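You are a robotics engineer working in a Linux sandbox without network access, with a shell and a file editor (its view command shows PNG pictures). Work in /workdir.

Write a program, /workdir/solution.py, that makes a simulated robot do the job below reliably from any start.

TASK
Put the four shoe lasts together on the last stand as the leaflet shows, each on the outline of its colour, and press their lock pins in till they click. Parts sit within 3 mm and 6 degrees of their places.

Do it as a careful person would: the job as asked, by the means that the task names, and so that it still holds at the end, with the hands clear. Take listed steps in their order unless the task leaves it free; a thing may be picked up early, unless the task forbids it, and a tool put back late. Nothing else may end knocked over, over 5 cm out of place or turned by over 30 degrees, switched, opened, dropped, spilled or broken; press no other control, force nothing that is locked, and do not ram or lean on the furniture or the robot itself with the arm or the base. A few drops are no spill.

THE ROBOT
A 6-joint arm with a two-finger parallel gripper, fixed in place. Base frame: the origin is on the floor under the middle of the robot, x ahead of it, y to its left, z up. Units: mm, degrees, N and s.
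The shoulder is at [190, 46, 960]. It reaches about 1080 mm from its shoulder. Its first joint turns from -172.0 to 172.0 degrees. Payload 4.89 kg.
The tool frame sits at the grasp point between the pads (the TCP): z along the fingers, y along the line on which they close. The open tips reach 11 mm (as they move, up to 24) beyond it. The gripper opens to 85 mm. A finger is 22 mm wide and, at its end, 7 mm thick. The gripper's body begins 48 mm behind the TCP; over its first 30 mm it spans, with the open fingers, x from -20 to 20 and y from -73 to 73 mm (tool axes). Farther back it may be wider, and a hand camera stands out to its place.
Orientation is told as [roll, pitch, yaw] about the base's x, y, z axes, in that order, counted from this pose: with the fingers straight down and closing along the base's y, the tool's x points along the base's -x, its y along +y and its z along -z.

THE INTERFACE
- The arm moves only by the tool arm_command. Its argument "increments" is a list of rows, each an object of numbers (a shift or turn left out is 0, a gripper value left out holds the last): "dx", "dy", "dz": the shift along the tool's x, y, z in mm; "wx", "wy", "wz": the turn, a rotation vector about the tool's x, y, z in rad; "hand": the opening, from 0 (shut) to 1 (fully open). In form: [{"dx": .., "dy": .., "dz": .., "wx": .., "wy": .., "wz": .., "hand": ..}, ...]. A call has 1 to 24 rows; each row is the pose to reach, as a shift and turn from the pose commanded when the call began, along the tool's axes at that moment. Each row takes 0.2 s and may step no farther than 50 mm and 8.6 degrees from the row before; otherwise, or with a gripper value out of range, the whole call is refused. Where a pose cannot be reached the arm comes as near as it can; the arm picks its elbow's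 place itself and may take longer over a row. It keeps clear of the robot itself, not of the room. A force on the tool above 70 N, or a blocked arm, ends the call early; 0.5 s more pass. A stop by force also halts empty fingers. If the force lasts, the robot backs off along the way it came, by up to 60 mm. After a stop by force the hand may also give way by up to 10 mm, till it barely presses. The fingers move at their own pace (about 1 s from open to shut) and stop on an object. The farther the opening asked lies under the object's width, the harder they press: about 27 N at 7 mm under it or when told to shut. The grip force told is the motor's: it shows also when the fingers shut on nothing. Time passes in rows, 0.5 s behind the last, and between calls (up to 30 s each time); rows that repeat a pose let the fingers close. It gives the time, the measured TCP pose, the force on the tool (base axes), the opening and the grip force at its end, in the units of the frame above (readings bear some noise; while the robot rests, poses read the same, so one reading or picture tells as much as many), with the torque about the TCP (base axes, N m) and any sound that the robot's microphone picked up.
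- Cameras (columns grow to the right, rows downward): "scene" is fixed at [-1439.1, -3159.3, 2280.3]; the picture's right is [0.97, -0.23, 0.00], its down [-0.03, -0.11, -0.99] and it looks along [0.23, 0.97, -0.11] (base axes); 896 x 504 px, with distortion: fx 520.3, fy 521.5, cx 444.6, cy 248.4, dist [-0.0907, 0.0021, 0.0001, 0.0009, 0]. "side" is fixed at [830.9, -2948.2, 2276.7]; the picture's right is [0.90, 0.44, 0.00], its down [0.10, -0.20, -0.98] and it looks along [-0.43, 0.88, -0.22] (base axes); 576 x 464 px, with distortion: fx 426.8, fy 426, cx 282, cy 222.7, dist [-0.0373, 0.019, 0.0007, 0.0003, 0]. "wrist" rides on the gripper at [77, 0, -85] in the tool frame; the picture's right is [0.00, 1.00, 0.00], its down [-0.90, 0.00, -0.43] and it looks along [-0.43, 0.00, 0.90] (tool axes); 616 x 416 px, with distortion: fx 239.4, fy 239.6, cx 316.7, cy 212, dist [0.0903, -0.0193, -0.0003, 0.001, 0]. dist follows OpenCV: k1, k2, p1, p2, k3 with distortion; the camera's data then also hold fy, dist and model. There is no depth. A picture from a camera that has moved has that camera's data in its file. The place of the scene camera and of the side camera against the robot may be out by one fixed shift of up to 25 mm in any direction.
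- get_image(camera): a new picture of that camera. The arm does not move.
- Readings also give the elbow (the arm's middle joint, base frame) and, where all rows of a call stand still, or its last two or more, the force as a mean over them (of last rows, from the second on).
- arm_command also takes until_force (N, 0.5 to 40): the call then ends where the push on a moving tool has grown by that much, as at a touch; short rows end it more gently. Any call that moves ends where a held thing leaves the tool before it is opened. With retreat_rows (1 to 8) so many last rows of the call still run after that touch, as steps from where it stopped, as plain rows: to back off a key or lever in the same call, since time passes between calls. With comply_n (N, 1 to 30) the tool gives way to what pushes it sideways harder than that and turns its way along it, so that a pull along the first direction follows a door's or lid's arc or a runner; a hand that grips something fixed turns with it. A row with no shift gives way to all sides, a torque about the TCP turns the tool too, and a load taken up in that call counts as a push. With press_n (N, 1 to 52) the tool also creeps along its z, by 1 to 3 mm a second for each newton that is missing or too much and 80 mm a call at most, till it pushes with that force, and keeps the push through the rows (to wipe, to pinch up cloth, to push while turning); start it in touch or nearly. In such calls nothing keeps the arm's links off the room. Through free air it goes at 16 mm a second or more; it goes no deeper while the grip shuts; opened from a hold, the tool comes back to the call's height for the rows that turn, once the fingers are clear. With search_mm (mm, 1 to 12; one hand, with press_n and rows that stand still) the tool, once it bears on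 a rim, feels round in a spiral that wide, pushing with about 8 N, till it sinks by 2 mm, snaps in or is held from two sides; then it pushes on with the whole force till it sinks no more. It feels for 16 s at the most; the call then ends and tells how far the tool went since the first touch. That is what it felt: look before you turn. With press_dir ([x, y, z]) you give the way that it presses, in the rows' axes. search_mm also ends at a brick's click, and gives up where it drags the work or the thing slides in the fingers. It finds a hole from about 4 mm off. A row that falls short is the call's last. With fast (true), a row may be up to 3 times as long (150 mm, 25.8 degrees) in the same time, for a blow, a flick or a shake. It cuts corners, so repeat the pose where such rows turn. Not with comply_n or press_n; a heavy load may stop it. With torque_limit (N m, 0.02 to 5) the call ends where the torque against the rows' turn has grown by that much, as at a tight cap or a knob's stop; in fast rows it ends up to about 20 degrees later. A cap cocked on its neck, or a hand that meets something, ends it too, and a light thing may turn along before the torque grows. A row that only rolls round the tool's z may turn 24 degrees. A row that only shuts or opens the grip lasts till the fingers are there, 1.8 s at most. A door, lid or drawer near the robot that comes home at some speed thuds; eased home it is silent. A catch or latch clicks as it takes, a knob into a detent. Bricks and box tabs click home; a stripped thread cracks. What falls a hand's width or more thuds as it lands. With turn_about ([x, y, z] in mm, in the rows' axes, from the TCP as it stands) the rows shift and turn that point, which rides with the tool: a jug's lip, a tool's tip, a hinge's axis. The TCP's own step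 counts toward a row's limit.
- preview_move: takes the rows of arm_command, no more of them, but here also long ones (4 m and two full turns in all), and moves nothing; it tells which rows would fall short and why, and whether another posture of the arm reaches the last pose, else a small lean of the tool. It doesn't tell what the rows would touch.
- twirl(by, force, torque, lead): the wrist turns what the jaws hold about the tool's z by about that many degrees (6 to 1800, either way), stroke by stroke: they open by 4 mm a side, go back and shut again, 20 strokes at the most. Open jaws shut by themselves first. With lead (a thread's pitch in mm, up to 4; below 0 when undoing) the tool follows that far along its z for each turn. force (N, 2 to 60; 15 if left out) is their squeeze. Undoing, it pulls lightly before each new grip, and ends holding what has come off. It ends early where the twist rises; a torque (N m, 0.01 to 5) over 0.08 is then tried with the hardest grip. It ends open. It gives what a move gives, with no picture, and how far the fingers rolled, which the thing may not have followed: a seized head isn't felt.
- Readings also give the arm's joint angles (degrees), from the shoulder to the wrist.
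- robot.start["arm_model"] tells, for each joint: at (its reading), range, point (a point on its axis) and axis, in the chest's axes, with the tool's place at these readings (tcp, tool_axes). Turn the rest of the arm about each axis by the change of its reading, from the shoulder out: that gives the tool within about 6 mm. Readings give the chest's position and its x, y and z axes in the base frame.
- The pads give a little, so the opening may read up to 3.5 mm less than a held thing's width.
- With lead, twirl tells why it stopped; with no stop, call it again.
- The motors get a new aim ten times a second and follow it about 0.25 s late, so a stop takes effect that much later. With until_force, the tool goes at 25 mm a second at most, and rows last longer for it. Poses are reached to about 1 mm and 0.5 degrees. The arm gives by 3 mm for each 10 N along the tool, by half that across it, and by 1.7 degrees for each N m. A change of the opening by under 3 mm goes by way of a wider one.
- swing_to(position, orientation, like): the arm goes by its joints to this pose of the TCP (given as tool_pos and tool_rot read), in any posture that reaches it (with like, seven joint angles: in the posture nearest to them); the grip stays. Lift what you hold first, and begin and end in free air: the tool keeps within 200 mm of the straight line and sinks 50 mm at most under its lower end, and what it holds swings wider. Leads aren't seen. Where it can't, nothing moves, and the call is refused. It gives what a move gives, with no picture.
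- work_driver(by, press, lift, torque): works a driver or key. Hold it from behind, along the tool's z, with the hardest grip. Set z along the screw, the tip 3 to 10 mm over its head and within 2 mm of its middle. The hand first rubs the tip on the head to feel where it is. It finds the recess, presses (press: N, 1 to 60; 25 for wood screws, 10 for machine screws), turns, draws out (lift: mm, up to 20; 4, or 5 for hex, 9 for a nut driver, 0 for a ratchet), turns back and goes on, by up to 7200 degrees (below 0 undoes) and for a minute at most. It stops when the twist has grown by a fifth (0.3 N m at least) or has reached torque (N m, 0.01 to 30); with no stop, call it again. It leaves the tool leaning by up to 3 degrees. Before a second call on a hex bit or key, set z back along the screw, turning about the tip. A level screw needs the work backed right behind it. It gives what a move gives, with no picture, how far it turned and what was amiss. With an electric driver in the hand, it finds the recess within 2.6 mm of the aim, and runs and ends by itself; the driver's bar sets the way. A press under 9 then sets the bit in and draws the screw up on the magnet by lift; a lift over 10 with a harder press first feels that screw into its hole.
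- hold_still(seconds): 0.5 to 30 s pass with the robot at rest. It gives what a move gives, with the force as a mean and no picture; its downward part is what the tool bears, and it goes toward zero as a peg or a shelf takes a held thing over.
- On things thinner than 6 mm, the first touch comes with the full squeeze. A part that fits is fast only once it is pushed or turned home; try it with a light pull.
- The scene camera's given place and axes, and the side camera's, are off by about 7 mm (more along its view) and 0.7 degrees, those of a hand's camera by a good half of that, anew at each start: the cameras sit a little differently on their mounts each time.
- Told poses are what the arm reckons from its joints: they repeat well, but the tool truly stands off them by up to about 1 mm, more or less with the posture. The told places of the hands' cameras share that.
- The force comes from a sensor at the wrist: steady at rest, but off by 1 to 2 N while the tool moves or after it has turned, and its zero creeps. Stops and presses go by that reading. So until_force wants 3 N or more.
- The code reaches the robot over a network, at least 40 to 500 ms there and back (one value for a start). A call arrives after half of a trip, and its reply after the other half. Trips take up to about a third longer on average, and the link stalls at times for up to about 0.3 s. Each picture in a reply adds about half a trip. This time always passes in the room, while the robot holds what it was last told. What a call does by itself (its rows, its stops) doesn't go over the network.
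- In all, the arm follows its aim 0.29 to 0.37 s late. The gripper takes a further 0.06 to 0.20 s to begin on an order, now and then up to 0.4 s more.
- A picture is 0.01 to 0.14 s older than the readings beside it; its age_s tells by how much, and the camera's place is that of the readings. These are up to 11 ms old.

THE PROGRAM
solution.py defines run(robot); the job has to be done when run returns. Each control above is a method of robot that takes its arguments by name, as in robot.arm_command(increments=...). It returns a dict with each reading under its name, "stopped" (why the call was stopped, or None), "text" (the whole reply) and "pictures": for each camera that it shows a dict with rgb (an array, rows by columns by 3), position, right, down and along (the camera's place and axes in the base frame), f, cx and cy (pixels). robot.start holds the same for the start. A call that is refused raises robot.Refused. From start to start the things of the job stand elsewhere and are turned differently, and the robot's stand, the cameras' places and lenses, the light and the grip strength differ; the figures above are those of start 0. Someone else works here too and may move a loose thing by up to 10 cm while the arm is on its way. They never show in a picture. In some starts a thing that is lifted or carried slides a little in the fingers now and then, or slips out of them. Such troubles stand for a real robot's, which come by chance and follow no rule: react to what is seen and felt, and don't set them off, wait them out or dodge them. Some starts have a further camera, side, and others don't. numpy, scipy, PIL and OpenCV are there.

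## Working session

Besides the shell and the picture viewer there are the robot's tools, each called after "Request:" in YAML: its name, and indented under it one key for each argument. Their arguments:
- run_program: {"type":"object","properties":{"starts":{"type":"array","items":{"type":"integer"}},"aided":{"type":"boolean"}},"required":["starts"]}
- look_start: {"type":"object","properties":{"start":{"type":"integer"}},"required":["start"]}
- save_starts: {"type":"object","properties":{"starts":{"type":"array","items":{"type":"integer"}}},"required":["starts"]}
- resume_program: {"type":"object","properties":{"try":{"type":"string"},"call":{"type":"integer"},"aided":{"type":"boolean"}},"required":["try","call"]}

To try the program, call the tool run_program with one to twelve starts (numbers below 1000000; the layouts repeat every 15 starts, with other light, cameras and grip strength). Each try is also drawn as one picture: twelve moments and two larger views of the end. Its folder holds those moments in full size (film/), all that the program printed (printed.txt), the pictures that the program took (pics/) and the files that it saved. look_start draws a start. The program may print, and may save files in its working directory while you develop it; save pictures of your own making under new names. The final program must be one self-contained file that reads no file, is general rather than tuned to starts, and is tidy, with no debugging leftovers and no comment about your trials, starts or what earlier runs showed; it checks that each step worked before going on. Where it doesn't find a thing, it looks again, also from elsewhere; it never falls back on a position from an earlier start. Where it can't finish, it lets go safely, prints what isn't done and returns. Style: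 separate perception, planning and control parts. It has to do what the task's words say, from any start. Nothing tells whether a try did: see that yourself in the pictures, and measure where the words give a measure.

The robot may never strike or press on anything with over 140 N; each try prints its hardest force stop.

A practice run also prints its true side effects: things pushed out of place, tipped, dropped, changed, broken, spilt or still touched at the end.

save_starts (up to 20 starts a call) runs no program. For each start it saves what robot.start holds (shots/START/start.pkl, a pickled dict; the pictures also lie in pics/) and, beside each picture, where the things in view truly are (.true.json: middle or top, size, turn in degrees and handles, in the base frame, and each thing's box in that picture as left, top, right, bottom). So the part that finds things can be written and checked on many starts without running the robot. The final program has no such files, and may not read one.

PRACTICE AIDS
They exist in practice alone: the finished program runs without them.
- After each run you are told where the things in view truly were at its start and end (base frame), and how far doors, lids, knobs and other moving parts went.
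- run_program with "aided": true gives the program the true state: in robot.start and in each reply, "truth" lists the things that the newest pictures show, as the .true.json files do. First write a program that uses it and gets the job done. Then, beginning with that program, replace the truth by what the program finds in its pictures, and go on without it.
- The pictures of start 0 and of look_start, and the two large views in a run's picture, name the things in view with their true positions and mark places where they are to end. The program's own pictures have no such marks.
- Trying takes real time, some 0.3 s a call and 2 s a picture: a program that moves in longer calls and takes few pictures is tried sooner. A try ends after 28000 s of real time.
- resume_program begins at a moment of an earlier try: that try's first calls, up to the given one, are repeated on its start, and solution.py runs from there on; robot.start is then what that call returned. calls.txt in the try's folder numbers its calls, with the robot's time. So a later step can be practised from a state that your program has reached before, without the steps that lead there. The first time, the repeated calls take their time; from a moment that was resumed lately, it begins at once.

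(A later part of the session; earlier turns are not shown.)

Request:
run_program:
  starts: [900001,900007,900014,12,64,66,67,70]
  aided: true

```text
start 900001: the program ran to its end; ended at 377 s after 155 calls; force stops 0; side effects: none; picture: runs/012_start900001/film.png
truly, at the start (base frame, mm): green last heel middle [592.0, 277.0, 774.0], turned 151.0 degrees; green last forepart middle [369.0, -461.0, 751.0], turned 109.0 degrees; green instep block middle [734.0, 365.0, 763.0], turned 159.0 degrees; yellow last heel middle [685.0, -214.0, 774.0], turned 155.0 degrees; yellow last forepart middle [431.0, 152.0, 751.0], turned 133.0 degrees; yellow instep block middle [544.0, -372.0, 763.0], turned -176.0 degrees; blue last heel middle [678.0, -92.0, 774.0], turned -153.0 degrees; blue last forepart middle [486.0, -477.0, 751.0], turned 19.0 degrees; blue instep block middle [453.0, 298.0, 763.0], turned -118.0 degrees; orange last heel middle [842.0, -358.0, 774.0], turned 149.0 degrees; orange last forepart middle [584.0, 158.0, 751.0], turned -77.0 degrees; orange instep block middle [550.0, -616.0, 763.0], turned -11.0 degrees; lock pin middle [344.0, -375.0, 755.0], turned -5.0 degrees; lock pin middle [420.0, -228.0, 755.0], turned 26.0 degrees; lock pin middle [317.0, -116.0, 755.0], turned -33.0 degrees; lock pin middle [582.0, -437.0, 755.0], turned 8.0 degrees
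truly, at the end (base frame, mm): green last forepart middle [369.0, -461.0, 751.0], turned 109.0 degrees; yellow instep block middle [520.0, -422.0, 763.0], turned -180.0 degrees; blue last heel middle [721.0, -326.0, 755.0], turned 166.0 degrees; blue last forepart middle [486.0, -477.0, 751.0], turned 19.0 degrees; orange last heel middle [842.0, -358.0, 774.0], turned 149.0 degrees; orange instep block middle [550.0, -616.0, 763.0], turned -11.0 degrees; lock pin middle [344.0, -375.0, 755.0], turned -5.0 degrees; lock pin middle [323.0, -695.0, 753.0], turned -55.0 degrees; lock pin middle [670.0, -486.0, 749.0], turned 169.0 degrees; filter hood middle [475.0, -770.0, 751.0], turned 0.0 degrees; pin block middle [370.0, -135.0, 749.0], turned -90.0 degrees; lamp module middle [495.0, -850.0, 751.0], turned 90.0 degrees
placed 0 clicks 0 looks 57 t 376.5 cpu 23 | 18:lose _p TRUE-me|21:_p t67 d13|27:lose _p TRUE-me|30:_p t90 d88|36:lose _p TRUE-me|39:_p t180 d51|43:lose _p TRUE-me|43:the part is not|46:lose bh TRUE-me|49:bh t92 d53|52:lose of TRUE-me|55:of t171 d55|57:lose yi TRUE-me|57:the part slippe

start 900007: the program ran to its end; ended at 384 s after 177 calls; force stops 0; side effects: none; picture: runs/012_start900007/film.png
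truly, at the start (base frame, mm): green last heel middle [564.0, 200.0, 774.0], turned -74.0 degrees; green last forepart middle [571.0, -329.0, 751.0], turned -115.0 degrees; green instep block middle [960.0, 125.0, 763.0], turned -50.0 degrees; yellow last heel middle [941.0, -480.0, 774.0], turned -106.0 degrees; yellow last forepart middle [614.0, 357.0, 751.0], turned 41.0 degrees; yellow instep block middle [888.0, -583.0, 763.0], turned -82.0 degrees; blue last heel middle [801.0, 114.0, 774.0], turned -7.0 degrees; blue last forepart middle [655.0, -575.0, 751.0], turned -26.0 degrees; blue instep block middle [768.0, 317.0, 763.0], turned 122.0 degrees; orange last heel middle [706.0, -398.0, 774.0], turned 23.0 degrees; orange last forepart middle [584.0, 66.0, 751.0], turned 125.0 degrees; orange instep block middle [796.0, -502.0, 763.0], turned -9.0 degrees; lock pin middle [869.0, -59.0, 755.0], turned -63.0 degrees; lock pin middle [617.0, -138.0, 755.0], turned -176.0 degrees; lock pin middle [831.0, -396.0, 755.0], turned -93.0 degrees; lock pin middle [602.0, -458.0, 755.0], turned -84.0 degrees
truly, at the end (base frame, mm): green last heel middle [564.0, 200.0, 774.0], turned -74.0 degrees; green last forepart middle [571.0, -329.0, 751.0], turned -115.0 degrees; green instep block middle [960.0, 125.0, 763.0], turned -50.0 degrees; yellow last heel middle [941.0, -480.0, 774.0], turned -106.0 degrees; yellow last forepart middle [614.0, 357.0, 751.0], turned 41.0 degrees; yellow instep block middle [888.0, -583.0, 763.0], turned -82.0 degrees; blue last heel middle [801.0, 114.0, 774.0], turned -7.0 degrees; blue last forepart middle [705.0, -522.0, 751.0], turned -123.0 degrees; blue instep block middle [664.0, 317.0, 757.0], turned -139.0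 degrees; orange last heel middle [636.0, -493.0, 756.0], turned 121.0 degrees; orange last forepart middle [584.0, 66.0, 751.0], turned 125.0 degrees; orange instep block middle [801.0, -504.0, 763.0], turned -9.0 degrees; lock pin middle [693.0, 141.0, 755.0], turned -116.0 degrees; lock pin middle [792.0, -355.0, 755.0], turned 176.0 degrees; lock pin middle [623.0, -636.0, 756.0], turned 97.0 degrees
placed 0 clicks 0 looks 63 t 383.4 cpu 26 | 18:slid _p [ 1.1  |18:lose _p TRUE-me|21:_p t180 d61|27:slid _p [-0.2  |28:lose _p TRUE-me|31:_p t180 d60|37:lose _p TRUE-me|40:_p t180 d53|45:lose _p TRUE-me|45:the part slippe|48:lose oh TRUE-me|51:oh t92 d52|54:lose bf TRUE-me|57:bf t0 d98|60:lose bi TRUE-me|63:bi t102 d168

start 900014: the program ran to its end; ended at 404 s after 191 calls; force stops 0; side effects: none; picture: runs/012_start900014/film.png
truly, at the start (base frame, mm): green last heel middle [697.0, 220.0, 774.0], turned -49.0 degrees; green last forepart middle [703.0, -678.0, 751.0], turned -170.0 degrees; green instep block middle [880.0, 156.0, 763.0], turned -85.0 degrees; yellow last heel middle [661.0, -435.0, 774.0], turned -70.0 degrees; yellow last forepart middle [537.0, 183.0, 751.0], turned 161.0 degrees; yellow instep block middle [655.0, -524.0, 763.0], turned 43.0 degrees; blue last heel middle [834.0, 70.0, 774.0], turned 111.0 degrees; blue last forepart middle [540.0, -563.0, 751.0], turned -108.0 degrees; blue instep block middle [745.0, 129.0, 763.0], turned -14.0 degrees; orange last heel middle [801.0, -365.0, 774.0], turned -166.0 degrees; orange last forepart middle [700.0, 401.0, 751.0], turned -34.0 degrees; orange instep block middle [906.0, -507.0, 763.0], turned 178.0 degrees; lock pin middle [510.0, 40.0,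 755.0], turned -176.0 degrees; lock pin middle [784.0, -246.0, 755.0], turned 61.0 degrees; lock pin middle [658.0, 65.0, 755.0], turned -11.0 degrees; lock pin middle [829.0, -84.0, 755.0], turned 81.0 degrees
truly, at the end (base frame, mm): green last heel middle [697.0, 220.0, 774.0], turned -49.0 degrees; green last forepart middle [779.0, -407.0, 751.0], turned 169.0 degrees; green instep block middle [821.0, 363.0, 755.0], turned 74.0 degrees; yellow last heel middle [661.0, -435.0, 774.0], turned -70.0 degrees; yellow last forepart middle [537.0, 183.0, 751.0], turned 161.0 degrees; yellow instep block middle [655.0, -524.0, 763.0], turned 43.0 degrees; blue last heel middle [834.0, 70.0, 774.0], turned 111.0 degrees; blue last forepart middle [540.0, -563.0, 751.0], turned -108.0 degrees; blue instep block middle [745.0, 129.0, 763.0], turned -14.0 degrees; orange last heel middle [818.0, -365.0, 756.0], turned 53.0 degrees; orange last forepart middle [700.0, 401.0, 751.0], turned -34.0 degrees; orange instep block middle [906.0, -507.0, 763.0], turned 178.0 degrees; lock pin middle [469.0, 359.0, 755.0], turned -96.0 degrees; lock pin middle [510.0, -394.0, 753.0], turned -139.0 degrees; lock pin middle [582.0, 310.0, 755.0], turned 166.0 degrees; lock pin middle [877.0, 265.0, 755.0], turned -103.0 degrees
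placed 0 clicks 0 looks 69 t 404.1 cpu 27 | 18:lose _p TRUE-me|21:_p t90 d19|27:lose _p TRUE-me|30:_p t180 d57|36:lose _p TRUE-me|39:_p t0 d5|45:lose _p TRUE-me|48:_p t180 d62|54:lose oh TRUE-me|57:oh t92 d122|60:lose gf TRUE-me|63:gf t180 d18|66:lose gi TRUE-me|69:gi t101 d95

start 12: the program ran to its end; ended at 980 s after 402 calls; force stops 0; side effects: sl pin is still touched; picture: runs/012_start12/film.png
truly, at the start (base frame, mm): green last heel middle [523.0, 240.0, 774.0], turned -53.0 degrees; green last forepart middle [952.0, -467.0, 751.0], turned 78.0 degrees; green instep block middle [823.0, 278.0, 763.0], turned -174.0 degrees; yellow last heel middle [748.0, -406.0, 774.0], turned 87.0 degrees; yellow last forepart middle [738.0, 422.0, 751.0], turned 180.0 degrees; yellow instep block middle [716.0, -324.0, 763.0], turned 58.0 degrees; blue last heel middle [542.0, 322.0, 774.0], turned 40.0 degrees; blue last forepart middle [613.0, -509.0, 751.0], turned -98.0 degrees; blue instep block middle [725.0, 163.0, 763.0], turned 143.0 degrees; orange last heel middle [510.0, -372.0, 774.0], turned -116.0 degrees; orange last forepart middle [538.0, 141.0, 751.0], turned 4.0 degrees; orange instep block middle [715.0, -518.0, 763.0], turned 44.0 degrees; lock pin middle [511.0, -297.0, 755.0], turned 99.0 degrees; lock pin middle [576.0, -271.0, 755.0], turned -21.0 degrees; lock pin middle [629.0, -403.0, 755.0], turned -107.0 degrees; lock pin middle [803.0, -266.0, 755.0], turned 76.0 degrees
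truly, at the end (base frame, mm): green last heel middle [735.0, 47.0, 786.0], turned -180.0 degrees; green last forepart middle [672.0, 46.0, 763.0], turned -179.0 degrees; green instep block middle [686.0, 47.0, 797.0], turned -180.0 degrees; yellow last heel middle [736.0, -41.0, 786.0], turned -180.0 degrees; yellow last forepart middle [669.0, -42.0, 763.0], turned -180.0 degrees; yellow instep block middle [684.0, -42.0, 797.0], turned -179.0 degrees; blue last heel middle [738.0, -129.0, 786.0], turned -180.0 degrees; blue last forepart middle [667.0, -130.0, 763.0], turned -180.0 degrees; blue instep block middle [682.0, -129.0, 797.0], turned 180.0 degrees; orange last heel middle [739.0, -217.0, 786.0], turned -180.0 degrees; orange last forepart middle [663.0, -218.0, 763.0], turned -179.0 degrees; orange instep block middle [679.0, -217.0, 797.0], turned -179.0 degrees; lock pin middle [511.0, -297.0, 755.0], turned 99.0 degrees; lock pin middle [576.0, -271.0, 755.0], turned -21.0 degrees; lock pin middle [730.0, -130.0, 854.0], turned -62.0 degrees; lock pin middle [732.0, -217.0, 815.0], turned 79.0 degrees
placed 13 clicks 1 looks 107 t 979.6 cpu 30 | 22:missed|26:lose yh TRUE-me|26:the part slippe|35:lose yh TRUE-me|35:the grip is not|61:lose gf TRUE-me|86:slid oi [-0.5 -|95:slid _p [ 0.4 -|95:missed|96:missed|101:slid _p [ 0.1 |102:missed|103:missed|104:missed|105:missed|106:missed|107:missed|107:Not done: a pa

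start 64: the program ran to its end; ended at 656 s after 345 calls; force stops 0; side effects: sl pin is still touched; picture: runs/012_start64/film.png
truly, at the start (base frame, mm): green last heel middle [844.0, 233.0, 774.0], turned -86.0 degrees; green last forepart middle [749.0, -279.0, 751.0], turned -141.0 degrees; green instep block middle [879.0, 127.0, 763.0], turned 81.0 degrees; yellow last heel middle [552.0, -241.0, 774.0], turned 66.0 degrees; yellow last forepart middle [943.0, 429.0, 751.0], turned 88.0 degrees; yellow instep block middle [809.0, -462.0, 763.0], turned -45.0 degrees; blue last heel middle [552.0, 451.0, 774.0], turned 106.0 degrees; blue last forepart middle [669.0, -437.0, 751.0], turned -79.0 degrees; blue instep block middle [847.0, 326.0, 763.0], turned 38.0 degrees; orange last heel middle [939.0, -233.0, 774.0], turned -111.0 degrees; orange last forepart middle [632.0, 305.0, 751.0], turned 178.0 degrees; orange instep block middle [1033.0, -254.0, 763.0], turned -119.0 degrees; lock pin middle [617.0, 96.0, 755.0], turned 48.0 degrees; lock pin middle [630.0, 193.0, 755.0], turned 25.0 degrees; lock pin middle [565.0, 175.0, 755.0], turned -147.0 degrees; lock pin middle [894.0, 40.0, 755.0], turned 137.0 degrees
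truly, at the end (base frame, mm): green last heel middle [785.0, 147.0, 786.0], turned -179.0 degrees; green last forepart middle [721.0, 146.0, 763.0], turned -180.0 degrees; green instep block middle [735.0, 146.0, 797.0], turned -179.0 degrees; yellow last heel middle [786.0, 59.0, 786.0], turned -180.0 degrees; yellow last forepart middle [718.0, 58.0, 763.0], turned -180.0 degrees; yellow instep block middle [734.0, 59.0, 797.0], turned -180.0 degrees; blue last heel middle [787.0, -29.0, 786.0], turned -180.0 degrees; blue last forepart middle [716.0, -30.0, 763.0], turned -180.0 degrees; blue instep block middle [731.0, -30.0, 797.0], turned -180.0 degrees; orange last heel middle [788.0, -117.0, 786.0], turned -180.0 degrees; orange last forepart middle [713.0, -117.0, 763.0], turned 180.0 degrees; orange instep block middle [729.0, -118.0, 797.0], turned 180.0 degrees; lock pin middle [779.0, 145.0, 854.0], turned 22.0 degrees; lock pin middle [894.0, 40.0, 755.0], turned 137.0 degrees; pin block middle [570.0, 15.0, 749.0], turned -90.0 degrees; last leaflet middle [1045.0, 34.0, 873.0], turned -85.0 degrees
placed 12 clicks 0 looks 95 t 656.1 cpu 25 | 20:lose yh TRUE-me|20:something has b|78:slid oi [-0.3  |90:slid _p [ 1.4 -|90:missed|91:missed|92:missed|93:missed|94:missed|95:missed|95:Not done: a par

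start 66: the program ran to its end; ended at 987 s after 434 calls; force stops 0; side effects: none; picture: runs/012_start66/film.png
truly, at the start (base frame, mm): green last heel middle [758.0, 232.0, 774.0], turned 93.0 degrees; green last forepart middle [808.0, -295.0, 751.0], turned -10.0 degrees; green instep block middle [851.0, 423.0, 763.0], turned -15.0 degrees; yellow last heel middle [801.0, -393.0, 774.0], turned -35.0 degrees; yellow last forepart middle [881.0, 173.0, 751.0], turned 152.0 degrees; yellow instep block middle [542.0, -390.0, 763.0], turned -96.0 degrees; blue last heel middle [685.0, 375.0, 774.0], turned 70.0 degrees; blue last forepart middle [780.0, -574.0, 751.0], turned 44.0 degrees; blue instep block middle [589.0, 374.0, 763.0], turned 90.0 degrees; orange last heel middle [872.0, -157.0, 774.0], turned 172.0 degrees; orange last forepart middle [661.0, 205.0, 751.0], turned -51.0 degrees; orange instep block middle [641.0, -427.0, 763.0], turned 30.0 degrees; lock pin middle [622.0, -327.0, 755.0], turned 22.0 degrees; lock pin middle [622.0, 50.0, 755.0], turned 43.0 degrees; lock pin middle [892.0, -9.0, 755.0], turned -81.0 degrees; lock pin middle [548.0, 64.0, 755.0], turned -40.0 degrees
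truly, at the end (base frame, mm): green last heel middle [785.0, 48.0, 786.0], turned -179.0 degrees; green last forepart middle [721.0, 46.0, 763.0], turned -179.0 degrees; green instep block middle [735.0, 47.0, 797.0], turned -180.0 degrees; yellow last heel middle [786.0, -40.0, 786.0], turned 180.0 degrees; yellow last forepart middle [719.0, -41.0, 763.0], turned -180.0 degrees; yellow instep block middle [734.0, -40.0, 797.0], turned 180.0 degrees; blue last heel middle [787.0, -129.0, 786.0], turned -179.0 degrees; blue last forepart middle [716.0, -130.0, 763.0], turned -180.0 degrees; blue instep block middle [731.0, -129.0, 797.0], turned -180.0 degrees; orange last heel middle [788.0, -217.0, 786.0], turned 180.0 degrees; orange last forepart middle [713.0, -217.0, 763.0], turned 180.0 degrees; orange instep block middle [729.0, -217.0, 797.0], turned -180.0 degrees; lock pin middle [782.0, -217.0, 815.0], turned 21.0 degrees; lock pin middle [782.0, 47.0, 815.0], turned 30.0 degrees; lock pin middle [782.0, -40.0, 815.0], turned -87.0 degrees; lock pin middle [782.0, -129.0, 815.0], turned -40.0 degrees
placed 16 clicks 4 looks 113 t 985.8 cpu 31 | 42:slid of [ 0.6 -|42:missed|42:lose of TRUE-me|42:the part slippe|54:lose bf TRUE-me|61:slid bf [ 0.5 -|67:missed|72:slid bi [-0.1 -|78:slid oi [-0.8 -|89:slid _p [ 0.1 -|89:missed|90:missed|96:slid _p [ 1.  -|96:missed|97:missed|103:slid _p [ 0.6 |103:missed|104:missed

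start 67: the program ran to its end; ended at 723 s after 372 calls; force stops 0; side effects: sl pin is still touched; picture: runs/012_start67/film.png
truly, at the start (base frame, mm): green last heel middle [564.0, 200.0, 774.0], turned -74.0 degrees; green last forepart middle [571.0, -329.0, 751.0], turned -115.0 degrees; green instep block middle [960.0, 126.0, 763.0], turned -50.0 degrees; yellow last heel middle [942.0, -479.0, 774.0], turned -106.0 degrees; yellow last forepart middle [614.0, 357.0, 751.0], turned 41.0 degrees; yellow instep block middle [888.0, -583.0, 763.0], turned -82.0 degrees; blue last heel middle [801.0, 114.0, 774.0], turned -7.0 degrees; blue last forepart middle [655.0, -575.0, 751.0], turned -26.0 degrees; blue instep block middle [767.0, 318.0, 763.0], turned 122.0 degrees; orange last heel middle [706.0, -398.0, 774.0], turned 23.0 degrees; orange last forepart middle [584.0, 66.0, 751.0], turned 125.0 degrees; orange instep block middle [796.0, -502.0, 763.0], turned -9.0 degrees; lock pin middle [869.0, -58.0, 755.0], turned -63.0 degrees; lock pin middle [617.0, -138.0, 755.0], turned -176.0 degrees; lock pin middle [831.0, -396.0, 755.0], turned -93.0 degrees; pin block middle [570.0, -135.0, 749.0], turned -90.0 degrees
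truly, at the end (base frame, mm): green last heel middle [785.0, -3.0, 786.0], turned -180.0 degrees; green last forepart middle [722.0, -4.0, 763.0], turned -180.0 degrees; green instep block middle [736.0, -4.0, 797.0], turned -179.0 degrees; yellow last heel middle [787.0, -91.0, 786.0], turned -180.0 degrees; yellow last forepart middle [719.0, -91.0, 763.0], turned 180.0 degrees; yellow instep block middle [734.0, -91.0, 797.0], turned 180.0 degrees; blue last heel middle [787.0, -179.0, 786.0], turned -179.0 degrees; blue last forepart middle [716.0, -179.0, 763.0], turned 180.0 degrees; blue instep block middle [732.0, -179.0, 797.0], turned -180.0 degrees; orange last heel middle [788.0, -267.0, 786.0], turned -180.0 degrees; orange last forepart middle [712.0, -267.0, 763.0], turned -180.0 degrees; orange instep block middle [729.0, -267.0, 797.0], turned 180.0 degrees; lock pin middle [780.0, -93.0, 855.0], turned -65.0 degrees; lock pin middle [617.0, -138.0, 755.0], turned -176.0 degrees; lock pin middle [831.0, -396.0, 755.0], turned -93.0 degrees; pin block middle [570.0, -135.0, 749.0], turned -90.0 degrees
placed 12 clicks 0 looks 94 t 723.2 cpu 27 | 2:missed|23:missed|24:missed|25:missed|26:missed|28:slid bh [-0.6 -|31:missed|32:missed|33:missed|34:slid oh [-0.3 -|54:slid bf [-0.3 -|57:slid yf [-1.2 -|72:slid oi [-0.2 -|79:slid yi [ 0.1 -|80:missed|88:slid _p [ 1.1 -|89:missed|90:missed|91:missed|92:missed|93:missed|94:missed|94:Not done: a par

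start 70: the program ran to its end; ended at 910 s after 375 calls; force stops 0; side effects: sl pin is still touched; picture: runs/012_start70/film.png
truly, at the start (base frame, mm): green last heel middle [754.0, 247.0, 774.0], turned 75.0 degrees; green last forepart middle [696.0, -443.0, 751.0], turned 145.0 degrees; green instep block middle [769.0, 164.0, 763.0], turned -94.0 degrees; yellow last heel middle [772.0, -708.0, 774.0], turned 9.0 degrees; yellow last forepart middle [524.0, 148.0, 751.0], turned -72.0 degrees; yellow instep block middle [863.0, -574.0, 763.0], turned 94.0 degrees; blue last heel middle [792.0, -22.0, 774.0], turned -41.0 degrees; blue last forepart middle [714.0, -556.0, 751.0], turned 6.0 degrees; blue instep block middle [646.0, 43.0, 763.0], turned -180.0 degrees; orange last heel middle [796.0, -385.0, 774.0], turned -86.0 degrees; orange last forepart middle [855.0, 160.0, 751.0], turned 85.0 degrees; orange instep block middle [989.0, -548.0, 763.0], turned -32.0 degrees; lock pin middle [549.0, -342.0, 755.0], turned 82.0 degrees; lock pin middle [770.0, 46.0, 755.0], turned -136.0 degrees; lock pin middle [542.0, -524.0, 755.0], turned 44.0 degrees; lock pin middle [813.0, -200.0, 755.0], turned -118.0 degrees
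truly, at the end (base frame, mm): green last heel middle [735.0, -53.0, 786.0], turned -180.0 degrees; green last forepart middle [671.0, -53.0, 763.0], turned 180.0 degrees; green instep block middle [686.0, -53.0, 797.0], turned 180.0 degrees; yellow last heel middle [737.0, -140.0, 786.0], turned -180.0 degrees; yellow last forepart middle [670.0, -141.0, 763.0], turned -180.0 degrees; yellow instep block middle [684.0, -140.0, 797.0], turned -180.0 degrees; blue last heel middle [737.0, -228.0, 786.0], turned -180.0 degrees; blue last forepart middle [666.0, -229.0, 763.0], turned -180.0 degrees; blue instep block middle [682.0, -229.0, 797.0], turned -179.0 degrees; orange last heel middle [738.0, -317.0, 786.0], turned -180.0 degrees; orange last forepart middle [662.0, -318.0, 763.0], turned -180.0 degrees; orange instep block middle [679.0, -317.0, 797.0], turned -180.0 degrees; lock pin middle [730.0, -317.0, 854.0], turned 82.0 degrees; lock pin middle [770.0, 46.0, 755.0], turned -136.0 degrees; lock pin middle [542.0, -524.0, 755.0], turned 44.0 degrees; lock pin middle [813.0, -200.0, 755.0], turned -118.0 degrees
placed 12 clicks 0 looks 100 t 909.7 cpu 27 | 25:lose gh TRUE-me|25:the grip is not|31:missed|37:the part has sh|66:missed|72:slid bi [ 1.  -|72:missed|95:slid _p [ 0.7 -|95:missed|96:missed|97:missed|98:missed|99:missed|100:missed|100:Not done: a pa
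```

```bash
cd /workdir; ls; wc -l src/*.py dev/*.py; cat build.sh
```

```text
build.sh
dev
m.png
m2.png
m_f.png
m_h.png
m_i.png
pics
runs
shots
solution.py
src
start0
   149 src/10_head.py
   243 src/20_models.py
   164 src/30_view.py
   105 src/35_stand.py
    83 src/38_bench.py
    85 src/40_parts.py
   152 src/42_search.py
   136 src/45_pins.py
    84 src/48_track.py
    75 src/60_kin.py
   139 src/62_room.py
   213 src/64_grasps.py
    69 src/70_arm.py
   321 src/72_job.py
    26 dev/aid.py
    44 dev/base.py
     3 dev/c1.py
    48 dev/c2.py
    29 dev/c3.py
    20 dev/cal.py
    34 dev/chaos.py
  2018 dev/core.py
    21 dev/crop.py
    14 dev/data.py
    10 dev/e1.py
    24 dev/e2.py
    26 dev/e3.py
    64 dev/e4.py
    13 dev/e5.py
    23 dev/e6.py
    50 dev/log.py
    13 dev/mont.py
    39 dev/rec.py
    22 dev/s1.py
   109 dev/s2.py
    20 dev/t1.py
    18 dev/t10.py
    21 dev/t11.py
    16 dev/t12.py
    20 dev/t13.py
    13 dev/t14.py
    35 dev/t15.py
    10 dev/t16.py
     5 dev/t17.py
    25 dev/t18.py
    11 dev/t19.py
    12 dev/t2.py
     8 dev/t20.py
    13 dev/t21.py
    20 dev/t3.py
    11 dev/t4.py
    14 dev/t5.py
    10 dev/t6.py
    20 dev/t7.py
    29 dev/t8.py
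    12 dev/t9.py
    32 dev/vis.py
  5043 total
#!/bin/bash
# build.sh [extra dev files appended after the core]
cd /workdir; cat src/*.py > dev/core.py; cat dev/core.py "$@" > solution.py; python -c "import ast;ast.parse(open('solution.py').read())"
```

```bash
cd /workdir; cat src/72_job.py src/70_arm.py
```

```text
# ======================================================================================
# Control: looking round
# ======================================================================================

class Mishap(Exception):
    """A step went wrong in a way that a new look and a new plan may mend."""


class CannotFinish(Exception):
    pass


BENCH_HEIGHTS = np.arange(690, 820, 12)
# Views of the stand (yaw, lean, distance) and of the bench beside it (place along it, yaw).
STAND_VIEWS = ((0, -12, 300), (80, 28, 280), (90, -5, 360), (0, 28, 250),
               (-80, 28, 280), (-90, -5, 360), (-165, 0, 380))
BENCH_VIEWS = ((230, -90), (430, -90), (380, 0), (-380, 0), (-430, 90), (-230, 90))


class Lookout:
    """Takes the camera round and keeps the scene up to date."""

    def __init__(self, arm):
        self.arm, self.kinematics = arm, arm.kinematics
        self.scene = None
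        self.leads = []

    def room(self, *without):
        return Room(self.scene, self.kinematics, without)

    def travel(self, goal, gap=FULL_GAP):
        """Takes the empty hand to a pose, over the tops of all parts."""
        way = self.room().route(self.arm.aim, goal, FULL_GAP, height=self.scene.stand[2, 3] + 115)
        if way is None:
            raise Mishap("there is no free way for the hand")
        if length((way[0] - self.arm.aim)[:3, 3]) > 1 and self.arm.gap < gap - 3:
            self.arm.move(way[:1], (25.0,))
        if not self.arm.move(way, gap=gap):
            raise Mishap("the arm was stopped on its way")

    def look_at(self, target, distance, count, taken=()):
        views = list(taken)
        for pose in self.room().viewpoints(target, distance, count, self.arm.aim, taken):
            self.travel(pose)
            views.append(self.arm.look())
        return views

    def _overviews(self, poses):
        views = []
        for pose in poses:
            if self.room().clearance(pose, FULL_GAP) > 15:
                self.travel(pose)
                views.append(self.arm.look())
        return views

    def _facing(self, point, yaw, lean, distance):
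        turn = heading(-self.scene.stand[:3, 0]) + yaw
        return looking_at(apply(self.scene.stand, point), tool_axes(turn, lean, turn), distance)

    def _find_stand(self):
        self.arm.move([frame((*self.arm.aim[:2, 3], max(self.arm.aim[2, 3], 1100)), self.arm.aim[:3, :3])])
        for reach, bearing in itertools.product((560, 680, 450), (-12, -45, 20, 55, -80)):
            spot = self.kinematics.base * [1, 1, 0] + rotation(z=bearing) @ [reach, 0, 1060]
            self.arm.move([frame(spot, tool_axes(bearing, 10, bearing))], gap=FULL_GAP)
            view = self.arm.look()
            stand = find_stand(view, BENCH_HEIGHTS)
            if stand is not None:
                self.scene = Scene(stand)
                return view
        raise CannotFinish("the last stand was not found")

    def _find_leaflet(self):
        views = []
        for y in (0, -120, 120):
            views += self._overviews([self._facing((-190, y, 110), 0, 35, 350)])
            self.scene.leaflet = find_leaflet(views[-1:], self.scene) if views else None
            if self.scene.leaflet is not None:
                return views[-1]
        raise CannotFinish("the leaflet was not found")

    def begin(self):
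        """Finds the stand, learns how the camera sits on the hand and surveys the bench."""
        views, leaflet_view = [self._find_stand()], self._find_leaflet()
        for turn in (0, 25):
            views += self._overviews([self._facing((35, 0, 0), yaw + turn, *rest) for yaw, *rest in STAND_VIEWS])
            calibration = calibrate(views, self.scene.stand)
            if calibration is not None:
                break
        else:
            raise CannotFinish("the stand's outlines could not be measured")
        self.arm.mount_error, self.scene.stand = calibration
        for view in views + [leaflet_view]:
            view.set_mount_error(self.arm.mount_error)
        self.scene.leaflet = find_leaflet([leaflet_view], self.scene)
        self.survey(views + [leaflet_view])

    def survey(self, views, turn=0):
        views = views + self._overviews([self._facing((20, y, -12), yaw + turn, 8, 380) for y, yaw in BENCH_VIEWS])
        self.scene.block = find_block(views, self.scene)
        self.update(views)

    def lose(self, part):
        """Forgets where a part is, and notes to look round there."""
        self.scene.parts.remove(part)
        self.leads.insert(0, np.r_[part.centre[:2], self.scene.stand[2, 3]])

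    def verify(self, views):
        gone = [part for part in self.scene.parts if is_gone(views, part, self.scene)]
        for part in gone:
            self.lose(part)
        return not gone

    def update(self, views):
        self.verify(views)
        for colour in COLOURS:
            find_coloured_parts(views, self.scene, colour)
        if len(self.scene.pins) < len(COLOURS):
            self.leads += find_pins(views, self.scene)

    def follow_leads(self):
        """Looks closely at the places where missing parts may be."""
        visited = []
        while self.leads and len(self.scene.parts) < len(STAGES) * len(COLOURS) and len(visited) < 4:
            lead = self.leads.pop(0)
            if all(length(lead - place) > 50 for place in visited):
                visited.append(lead)
                self.update(self.look_at(lead, 240, 3))
        self.leads = []


# ======================================================================================
# Control: handling parts
# ======================================================================================

class Handler:
    """Carries out one planned move, checking each step."""

    def __init__(self, lookout, move):
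        self.lookout, self.arm, self.scene = lookout, lookout.arm, lookout.scene
        self.move, self.part = move, move.part
        self.others = self.scene.others(self.part)
        self.room = lookout.room(self.part)
        self.held = None

    def approach(self):
        """Looks at the part from just above and comes down round it."""
        part, grasp = self.part, self.move.grasp
        tool = part.pose @ grasp.pose
        self.lookout.travel(self.room.raised(tool, tool[2, 3] + 85))
        view = self.arm.look()
        if not self.lookout.verify([view]):
            raise Mishap("something has been moved")
        seen, score = refit([view], part, self.scene, self.others, ON_ITS_BASE)
        if score < 0.55:
            self.lookout.lose(part)
            raise Mishap("the part is not as it was")
        moved, part.pose = part.offset(seen.pose), seen.pose
        if moved > 3:
            raise Mishap("the part has shifted")
        tool = part.pose @ grasp.pose
        self.arm.grip(self.move.gap)
        if not (self.arm.move([shifted(tool, 45 * UP), shifted(tool, 6 * UP)], (10.0,), until_force=6)
                and (self.arm.lower(tool, 5) or length((self.arm.pose - tool)[:3, 3]) < 2.5)):
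            self.abandon("the fingers met something")

    def grip(self):
        self.arm.grip(0)
        view = self.arm.look()
        seen, score = refit([view], self.part, self.scene, self.others, SQUEEZED)
        if abs(self.arm.gap - self.move.grasp.width) > 7 or score < 0.3:
            self.arm.grip(self.move.gap)
            self.abandon("the grip is not as planned")
        if self.part.kind == "pin" and self.part.offset(seen.pose) < 3:
            self.held = inverse(view.tool) @ self.part.pose
            self.held[1, 3] -= apply(self.held, PIN_HEAD)[1]
        else:
            self.held = inverse(view.tool) @ seen.pose

    def withdraw(self):
        self.held = None
        self.arm.move([self.room.raised(self.arm.aim, self.arm.aim[2, 3] + rise) for rise in (30, 80)], (15.0, 30.0))

    def abandon(self, reason):
        self.withdraw()
        self.lookout.lose(self.part)
        raise Mishap(reason)

    def check_hold(self):
        """Looks how the part sits in the fingers now; tells how far it has slid."""
        self.part.pose = self.arm.pose @ self.held
        if self.arm.gap < 6:
            self.abandon("the part slipped out of the fingers")
        seen = in_hand(self.arm.look(), self.part, self.scene, self.others)
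        if seen is None:
            return 0.0
        slid, self.part.pose = self.part.offset(seen.pose), seen.pose
        self.held = inverse(self.arm.pose) @ seen.pose
        return slid

    def carry_over(self, pose):
        """Carries the part to a pose in free air, and makes up for any slide in the fingers."""
        for _ in range(3):
            load = apply(self.held, self.part.shape.hull)
            way = self.room.route(self.arm.aim, pose @ inverse(self.held), self.arm.gap, load)
            if way is None:
                raise Mishap("there is no free way for the part")
            arrived = self.arm.move(way, (15.0, 30.0))
            if self.check_hold() < 3 and arrived:
                return

    def release(self):
        grasp = Grasp(inverse(self.held), self.arm.gap, 0.0, False)
        opening = self.room.opening(self.part.at(shifted(self.part.pose, 3 * UP)), grasp)
        self.arm.grip(opening[0] if opening else self.arm.gap + 10)
        self.withdraw()

    def set_down(self, goal, force):
        """Lowers the part till it bears; tells how far above its goal that was."""
        tool = goal @ inverse(self.held)
        self.arm.lower(shifted(tool, -2.5 * UP), force)
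        return self.arm.pose[2, 3] - tool[2, 3]

    def park(self):
        self.grip()
        self.carry_over(shifted(self.move.goal, 22 * UP))
        self.set_down(self.move.goal, 4)
        self.part.pose = self.move.goal
        self.release()

    def rake(self):
        stroke = (self.move.goal - self.part.pose)[:3, 3]
        self.arm.move([shifted(self.arm.aim, stroke)], (6.0,), until_force=10)
        self.arm.move([shifted(self.arm.aim, -5 * unit(stroke))])
        self.part.pose = self.move.goal
        self.withdraw()
        self.lookout.lose(self.part)

    def fit(self):
        self.grip()
        goal, entry = self.move.goal, ENTRY[self.part.kind]
        hover = shifted(goal, (entry + 20) * UP)
        for shift in ((0, 0), (0, 0), (1.5, 0), (-1.5, 0), (0, 1.5), (0, -1.5)):
            self.carry_over(shifted(hover, goal[:3, 0] * (60 if self.part.kind in KINDS[1:] else 0)))
            aim = shifted(goal, goal[:3, :2] @ shift)
            above = shifted(aim, (entry + 4) * UP) @ inverse(self.held)
            if (self.arm.move([shifted(above, 12 * UP)], (20.0,)) and self.arm.lower(above, 5)
                    and self.arm.lower(shifted(above, -11 * UP), 6) and self.check_hold() < 2.5):
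                self.set_down(aim, 12)
                self.part.pose = goal
                self.release()
                self.part.placed = True
                return
            print("missed")
            self.arm.move([shifted(self.arm.aim, (above[2, 3] + 14 - self.arm.aim[2, 3]) * UP)], (5.0,))
        raise CannotFinish("a part would not go in")


# ======================================================================================
# Control: the job
# ======================================================================================

STAGES = KINDS + ("pin",)


class Job:
    def __init__(self, robot):
        self.arm = Arm(robot)
        self.lookout = Lookout(self.arm)
        self.clicked = set()

    def choose(self, kind):
        scene = self.lookout.scene
        planner = Planner(scene, self.arm.kinematics)
        open_places = [colour for colour in COLOURS if scene.occupant(kind, colour) is None]
        jobs = [(part, part.colour or min(open_places, key=lambda c: length(scene.place(kind, c)[:3, 3] - part.centre)))
                for part in scene.parts if part.kind == kind and not part.placed]
        for plan in (planner.fitting, lambda part, _: planner.parking(part), lambda part, _: planner.raking(part), planner.clearing):
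            moves = list(filter(None, itertools.starmap(plan, jobs)))
            if moves:
                return min(moves, key=lambda move: move.cost)

    def press(self, point, force):
        tool = frame(point + UP * finger_reach(0), tool_axes(self.arm.kinematics.neutral_yaw(point)))
        self.lookout.travel(shifted(tool, 30 * UP), gap=0)
        self.arm.grip(0)
        self.arm.lower(shifted(tool, 8 * UP), 5)
        self.arm.move([shifted(self.arm.aim, -(10 + force / 2) * UP)], (2.0,), until_force=force)
        self.arm.move([shifted(tool, 30 * UP)], (15.0,))

    def inspect(self):
        self.lookout.update(self.lookout.look_at(apply(self.lookout.scene.stand, (20, 0, 20)), 280, 3))

    def work(self):
        self.lookout.begin()
        scene = self.lookout.scene
        for _ in range(45):
            try:
                self.lookout.follow_leads()
                kind = next((kind for kind in STAGES for colour in COLOURS if scene.occupant(kind, colour) is None), None)
                if kind is None:
                    return
                move = self.choose(kind)
                if move is None:
                    raise CannotFinish("no move")
                handler = Handler(self.lookout, move)
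                handler.approach()
                getattr(handler, move.action)()
                if kind == "pin" and move.part.placed:
                    self.press(apply(move.goal, UP * PIN_LENGTH), 20)
                if all(scene.occupant(kind, colour) for colour in COLOURS):
                    self.inspect()
            except Mishap as mishap:
                print(mishap)


def run(robot):
    job = Job(robot)
    try:
        job.work()
    except CannotFinish as reason:
        print("Not done:", reason)
# ======================================================================================
# Control: the arm
# ======================================================================================

class Arm:
    """Sends poses to the robot and keeps its latest readings."""

    MOST_ROWS = 24

    def __init__(self, robot):
        self.robot = robot
        self.kinematics = Kinematics(robot.start)
        self.mount_error = np.eye(4)
        self.clicks = 0
        self._read(robot.start)
        self.aim = self.pose

    def _read(self, reply):
        axes = Rotation.from_euler("xyz", reply["tool_rot"], degrees=True).as_matrix()
        self.pose = frame(reply["tool_pos"], axes @ FINGERS_DOWN)
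        self.gap = float(reply["finger_gap"])
        self.clicks += any(word in str(reply.get("heard")) for word in ("snap", "click"))
        return reply

    def follow(self, poses, gap=None, **options):
        """Runs through the poses; tells whether the arm got to the end."""
        for first in range(0, len(poses), self.MOST_ROWS):
            batch = poses[first:first + self.MOST_ROWS]
            rows = []
            for pose in batch:
                change = inverse(self.aim) @ pose
                values = np.r_[change[:3, 3], np.radians(rotation_vector(change[:3, :3]))]
                rows.append(dict(zip(("dx", "dy", "dz", "wx", "wy", "wz"), np.round(values, 6).tolist())))
                if gap is not None:
                    rows[-1]["hand"] = float(np.clip(gap / FULL_GAP, 0, 1))
            reply = self._read(self.robot.arm_command(increments=rows, **options))
            if reply["stopped"] or "out of reach" in reply["text"]:
                self.aim = self.pose
                return False
            self.aim = batch[-1]
        return True

    def move(self, goals, strides=(40.0,), gap=None, **options):
        """Goes through the goals in straight lines, with a row's stride for each; the last holds on."""
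        poses = [self.aim]
        for goal, stride in zip(goals, itertools.chain(strides, itertools.repeat(strides[-1]))):
            poses += self.kinematics.between(poses[-1], goal, stride)
        return self.follow(poses[1:] + poses[-1:], gap, **options)

    def trimmed(self, goal):
        """The aim that gets the tool to a goal, if it misses it as it misses its aim now."""
        return goal @ inverse(self.pose) @ self.aim

    def lower(self, goal, force):
        """Goes to a goal, slowly at the end, unless something pushes back first."""
        goal = self.trimmed(goal)
        way = self.aim[:3, 3] - goal[:3, 3]
        if length(way) < 14:
            return self.move([goal], (2.0,), until_force=force)
        return self.move([shifted(goal, 10 * unit(way)), goal], (5.0, 2.0), until_force=force)

    def grip(self, gap):
        self.follow([self.aim], gap)

    def look(self):
        picture = self.robot.get_image(camera="wrist")["pictures"]["wrist"]
        return View(picture, self.pose, self.gap, self.mount_error)
```

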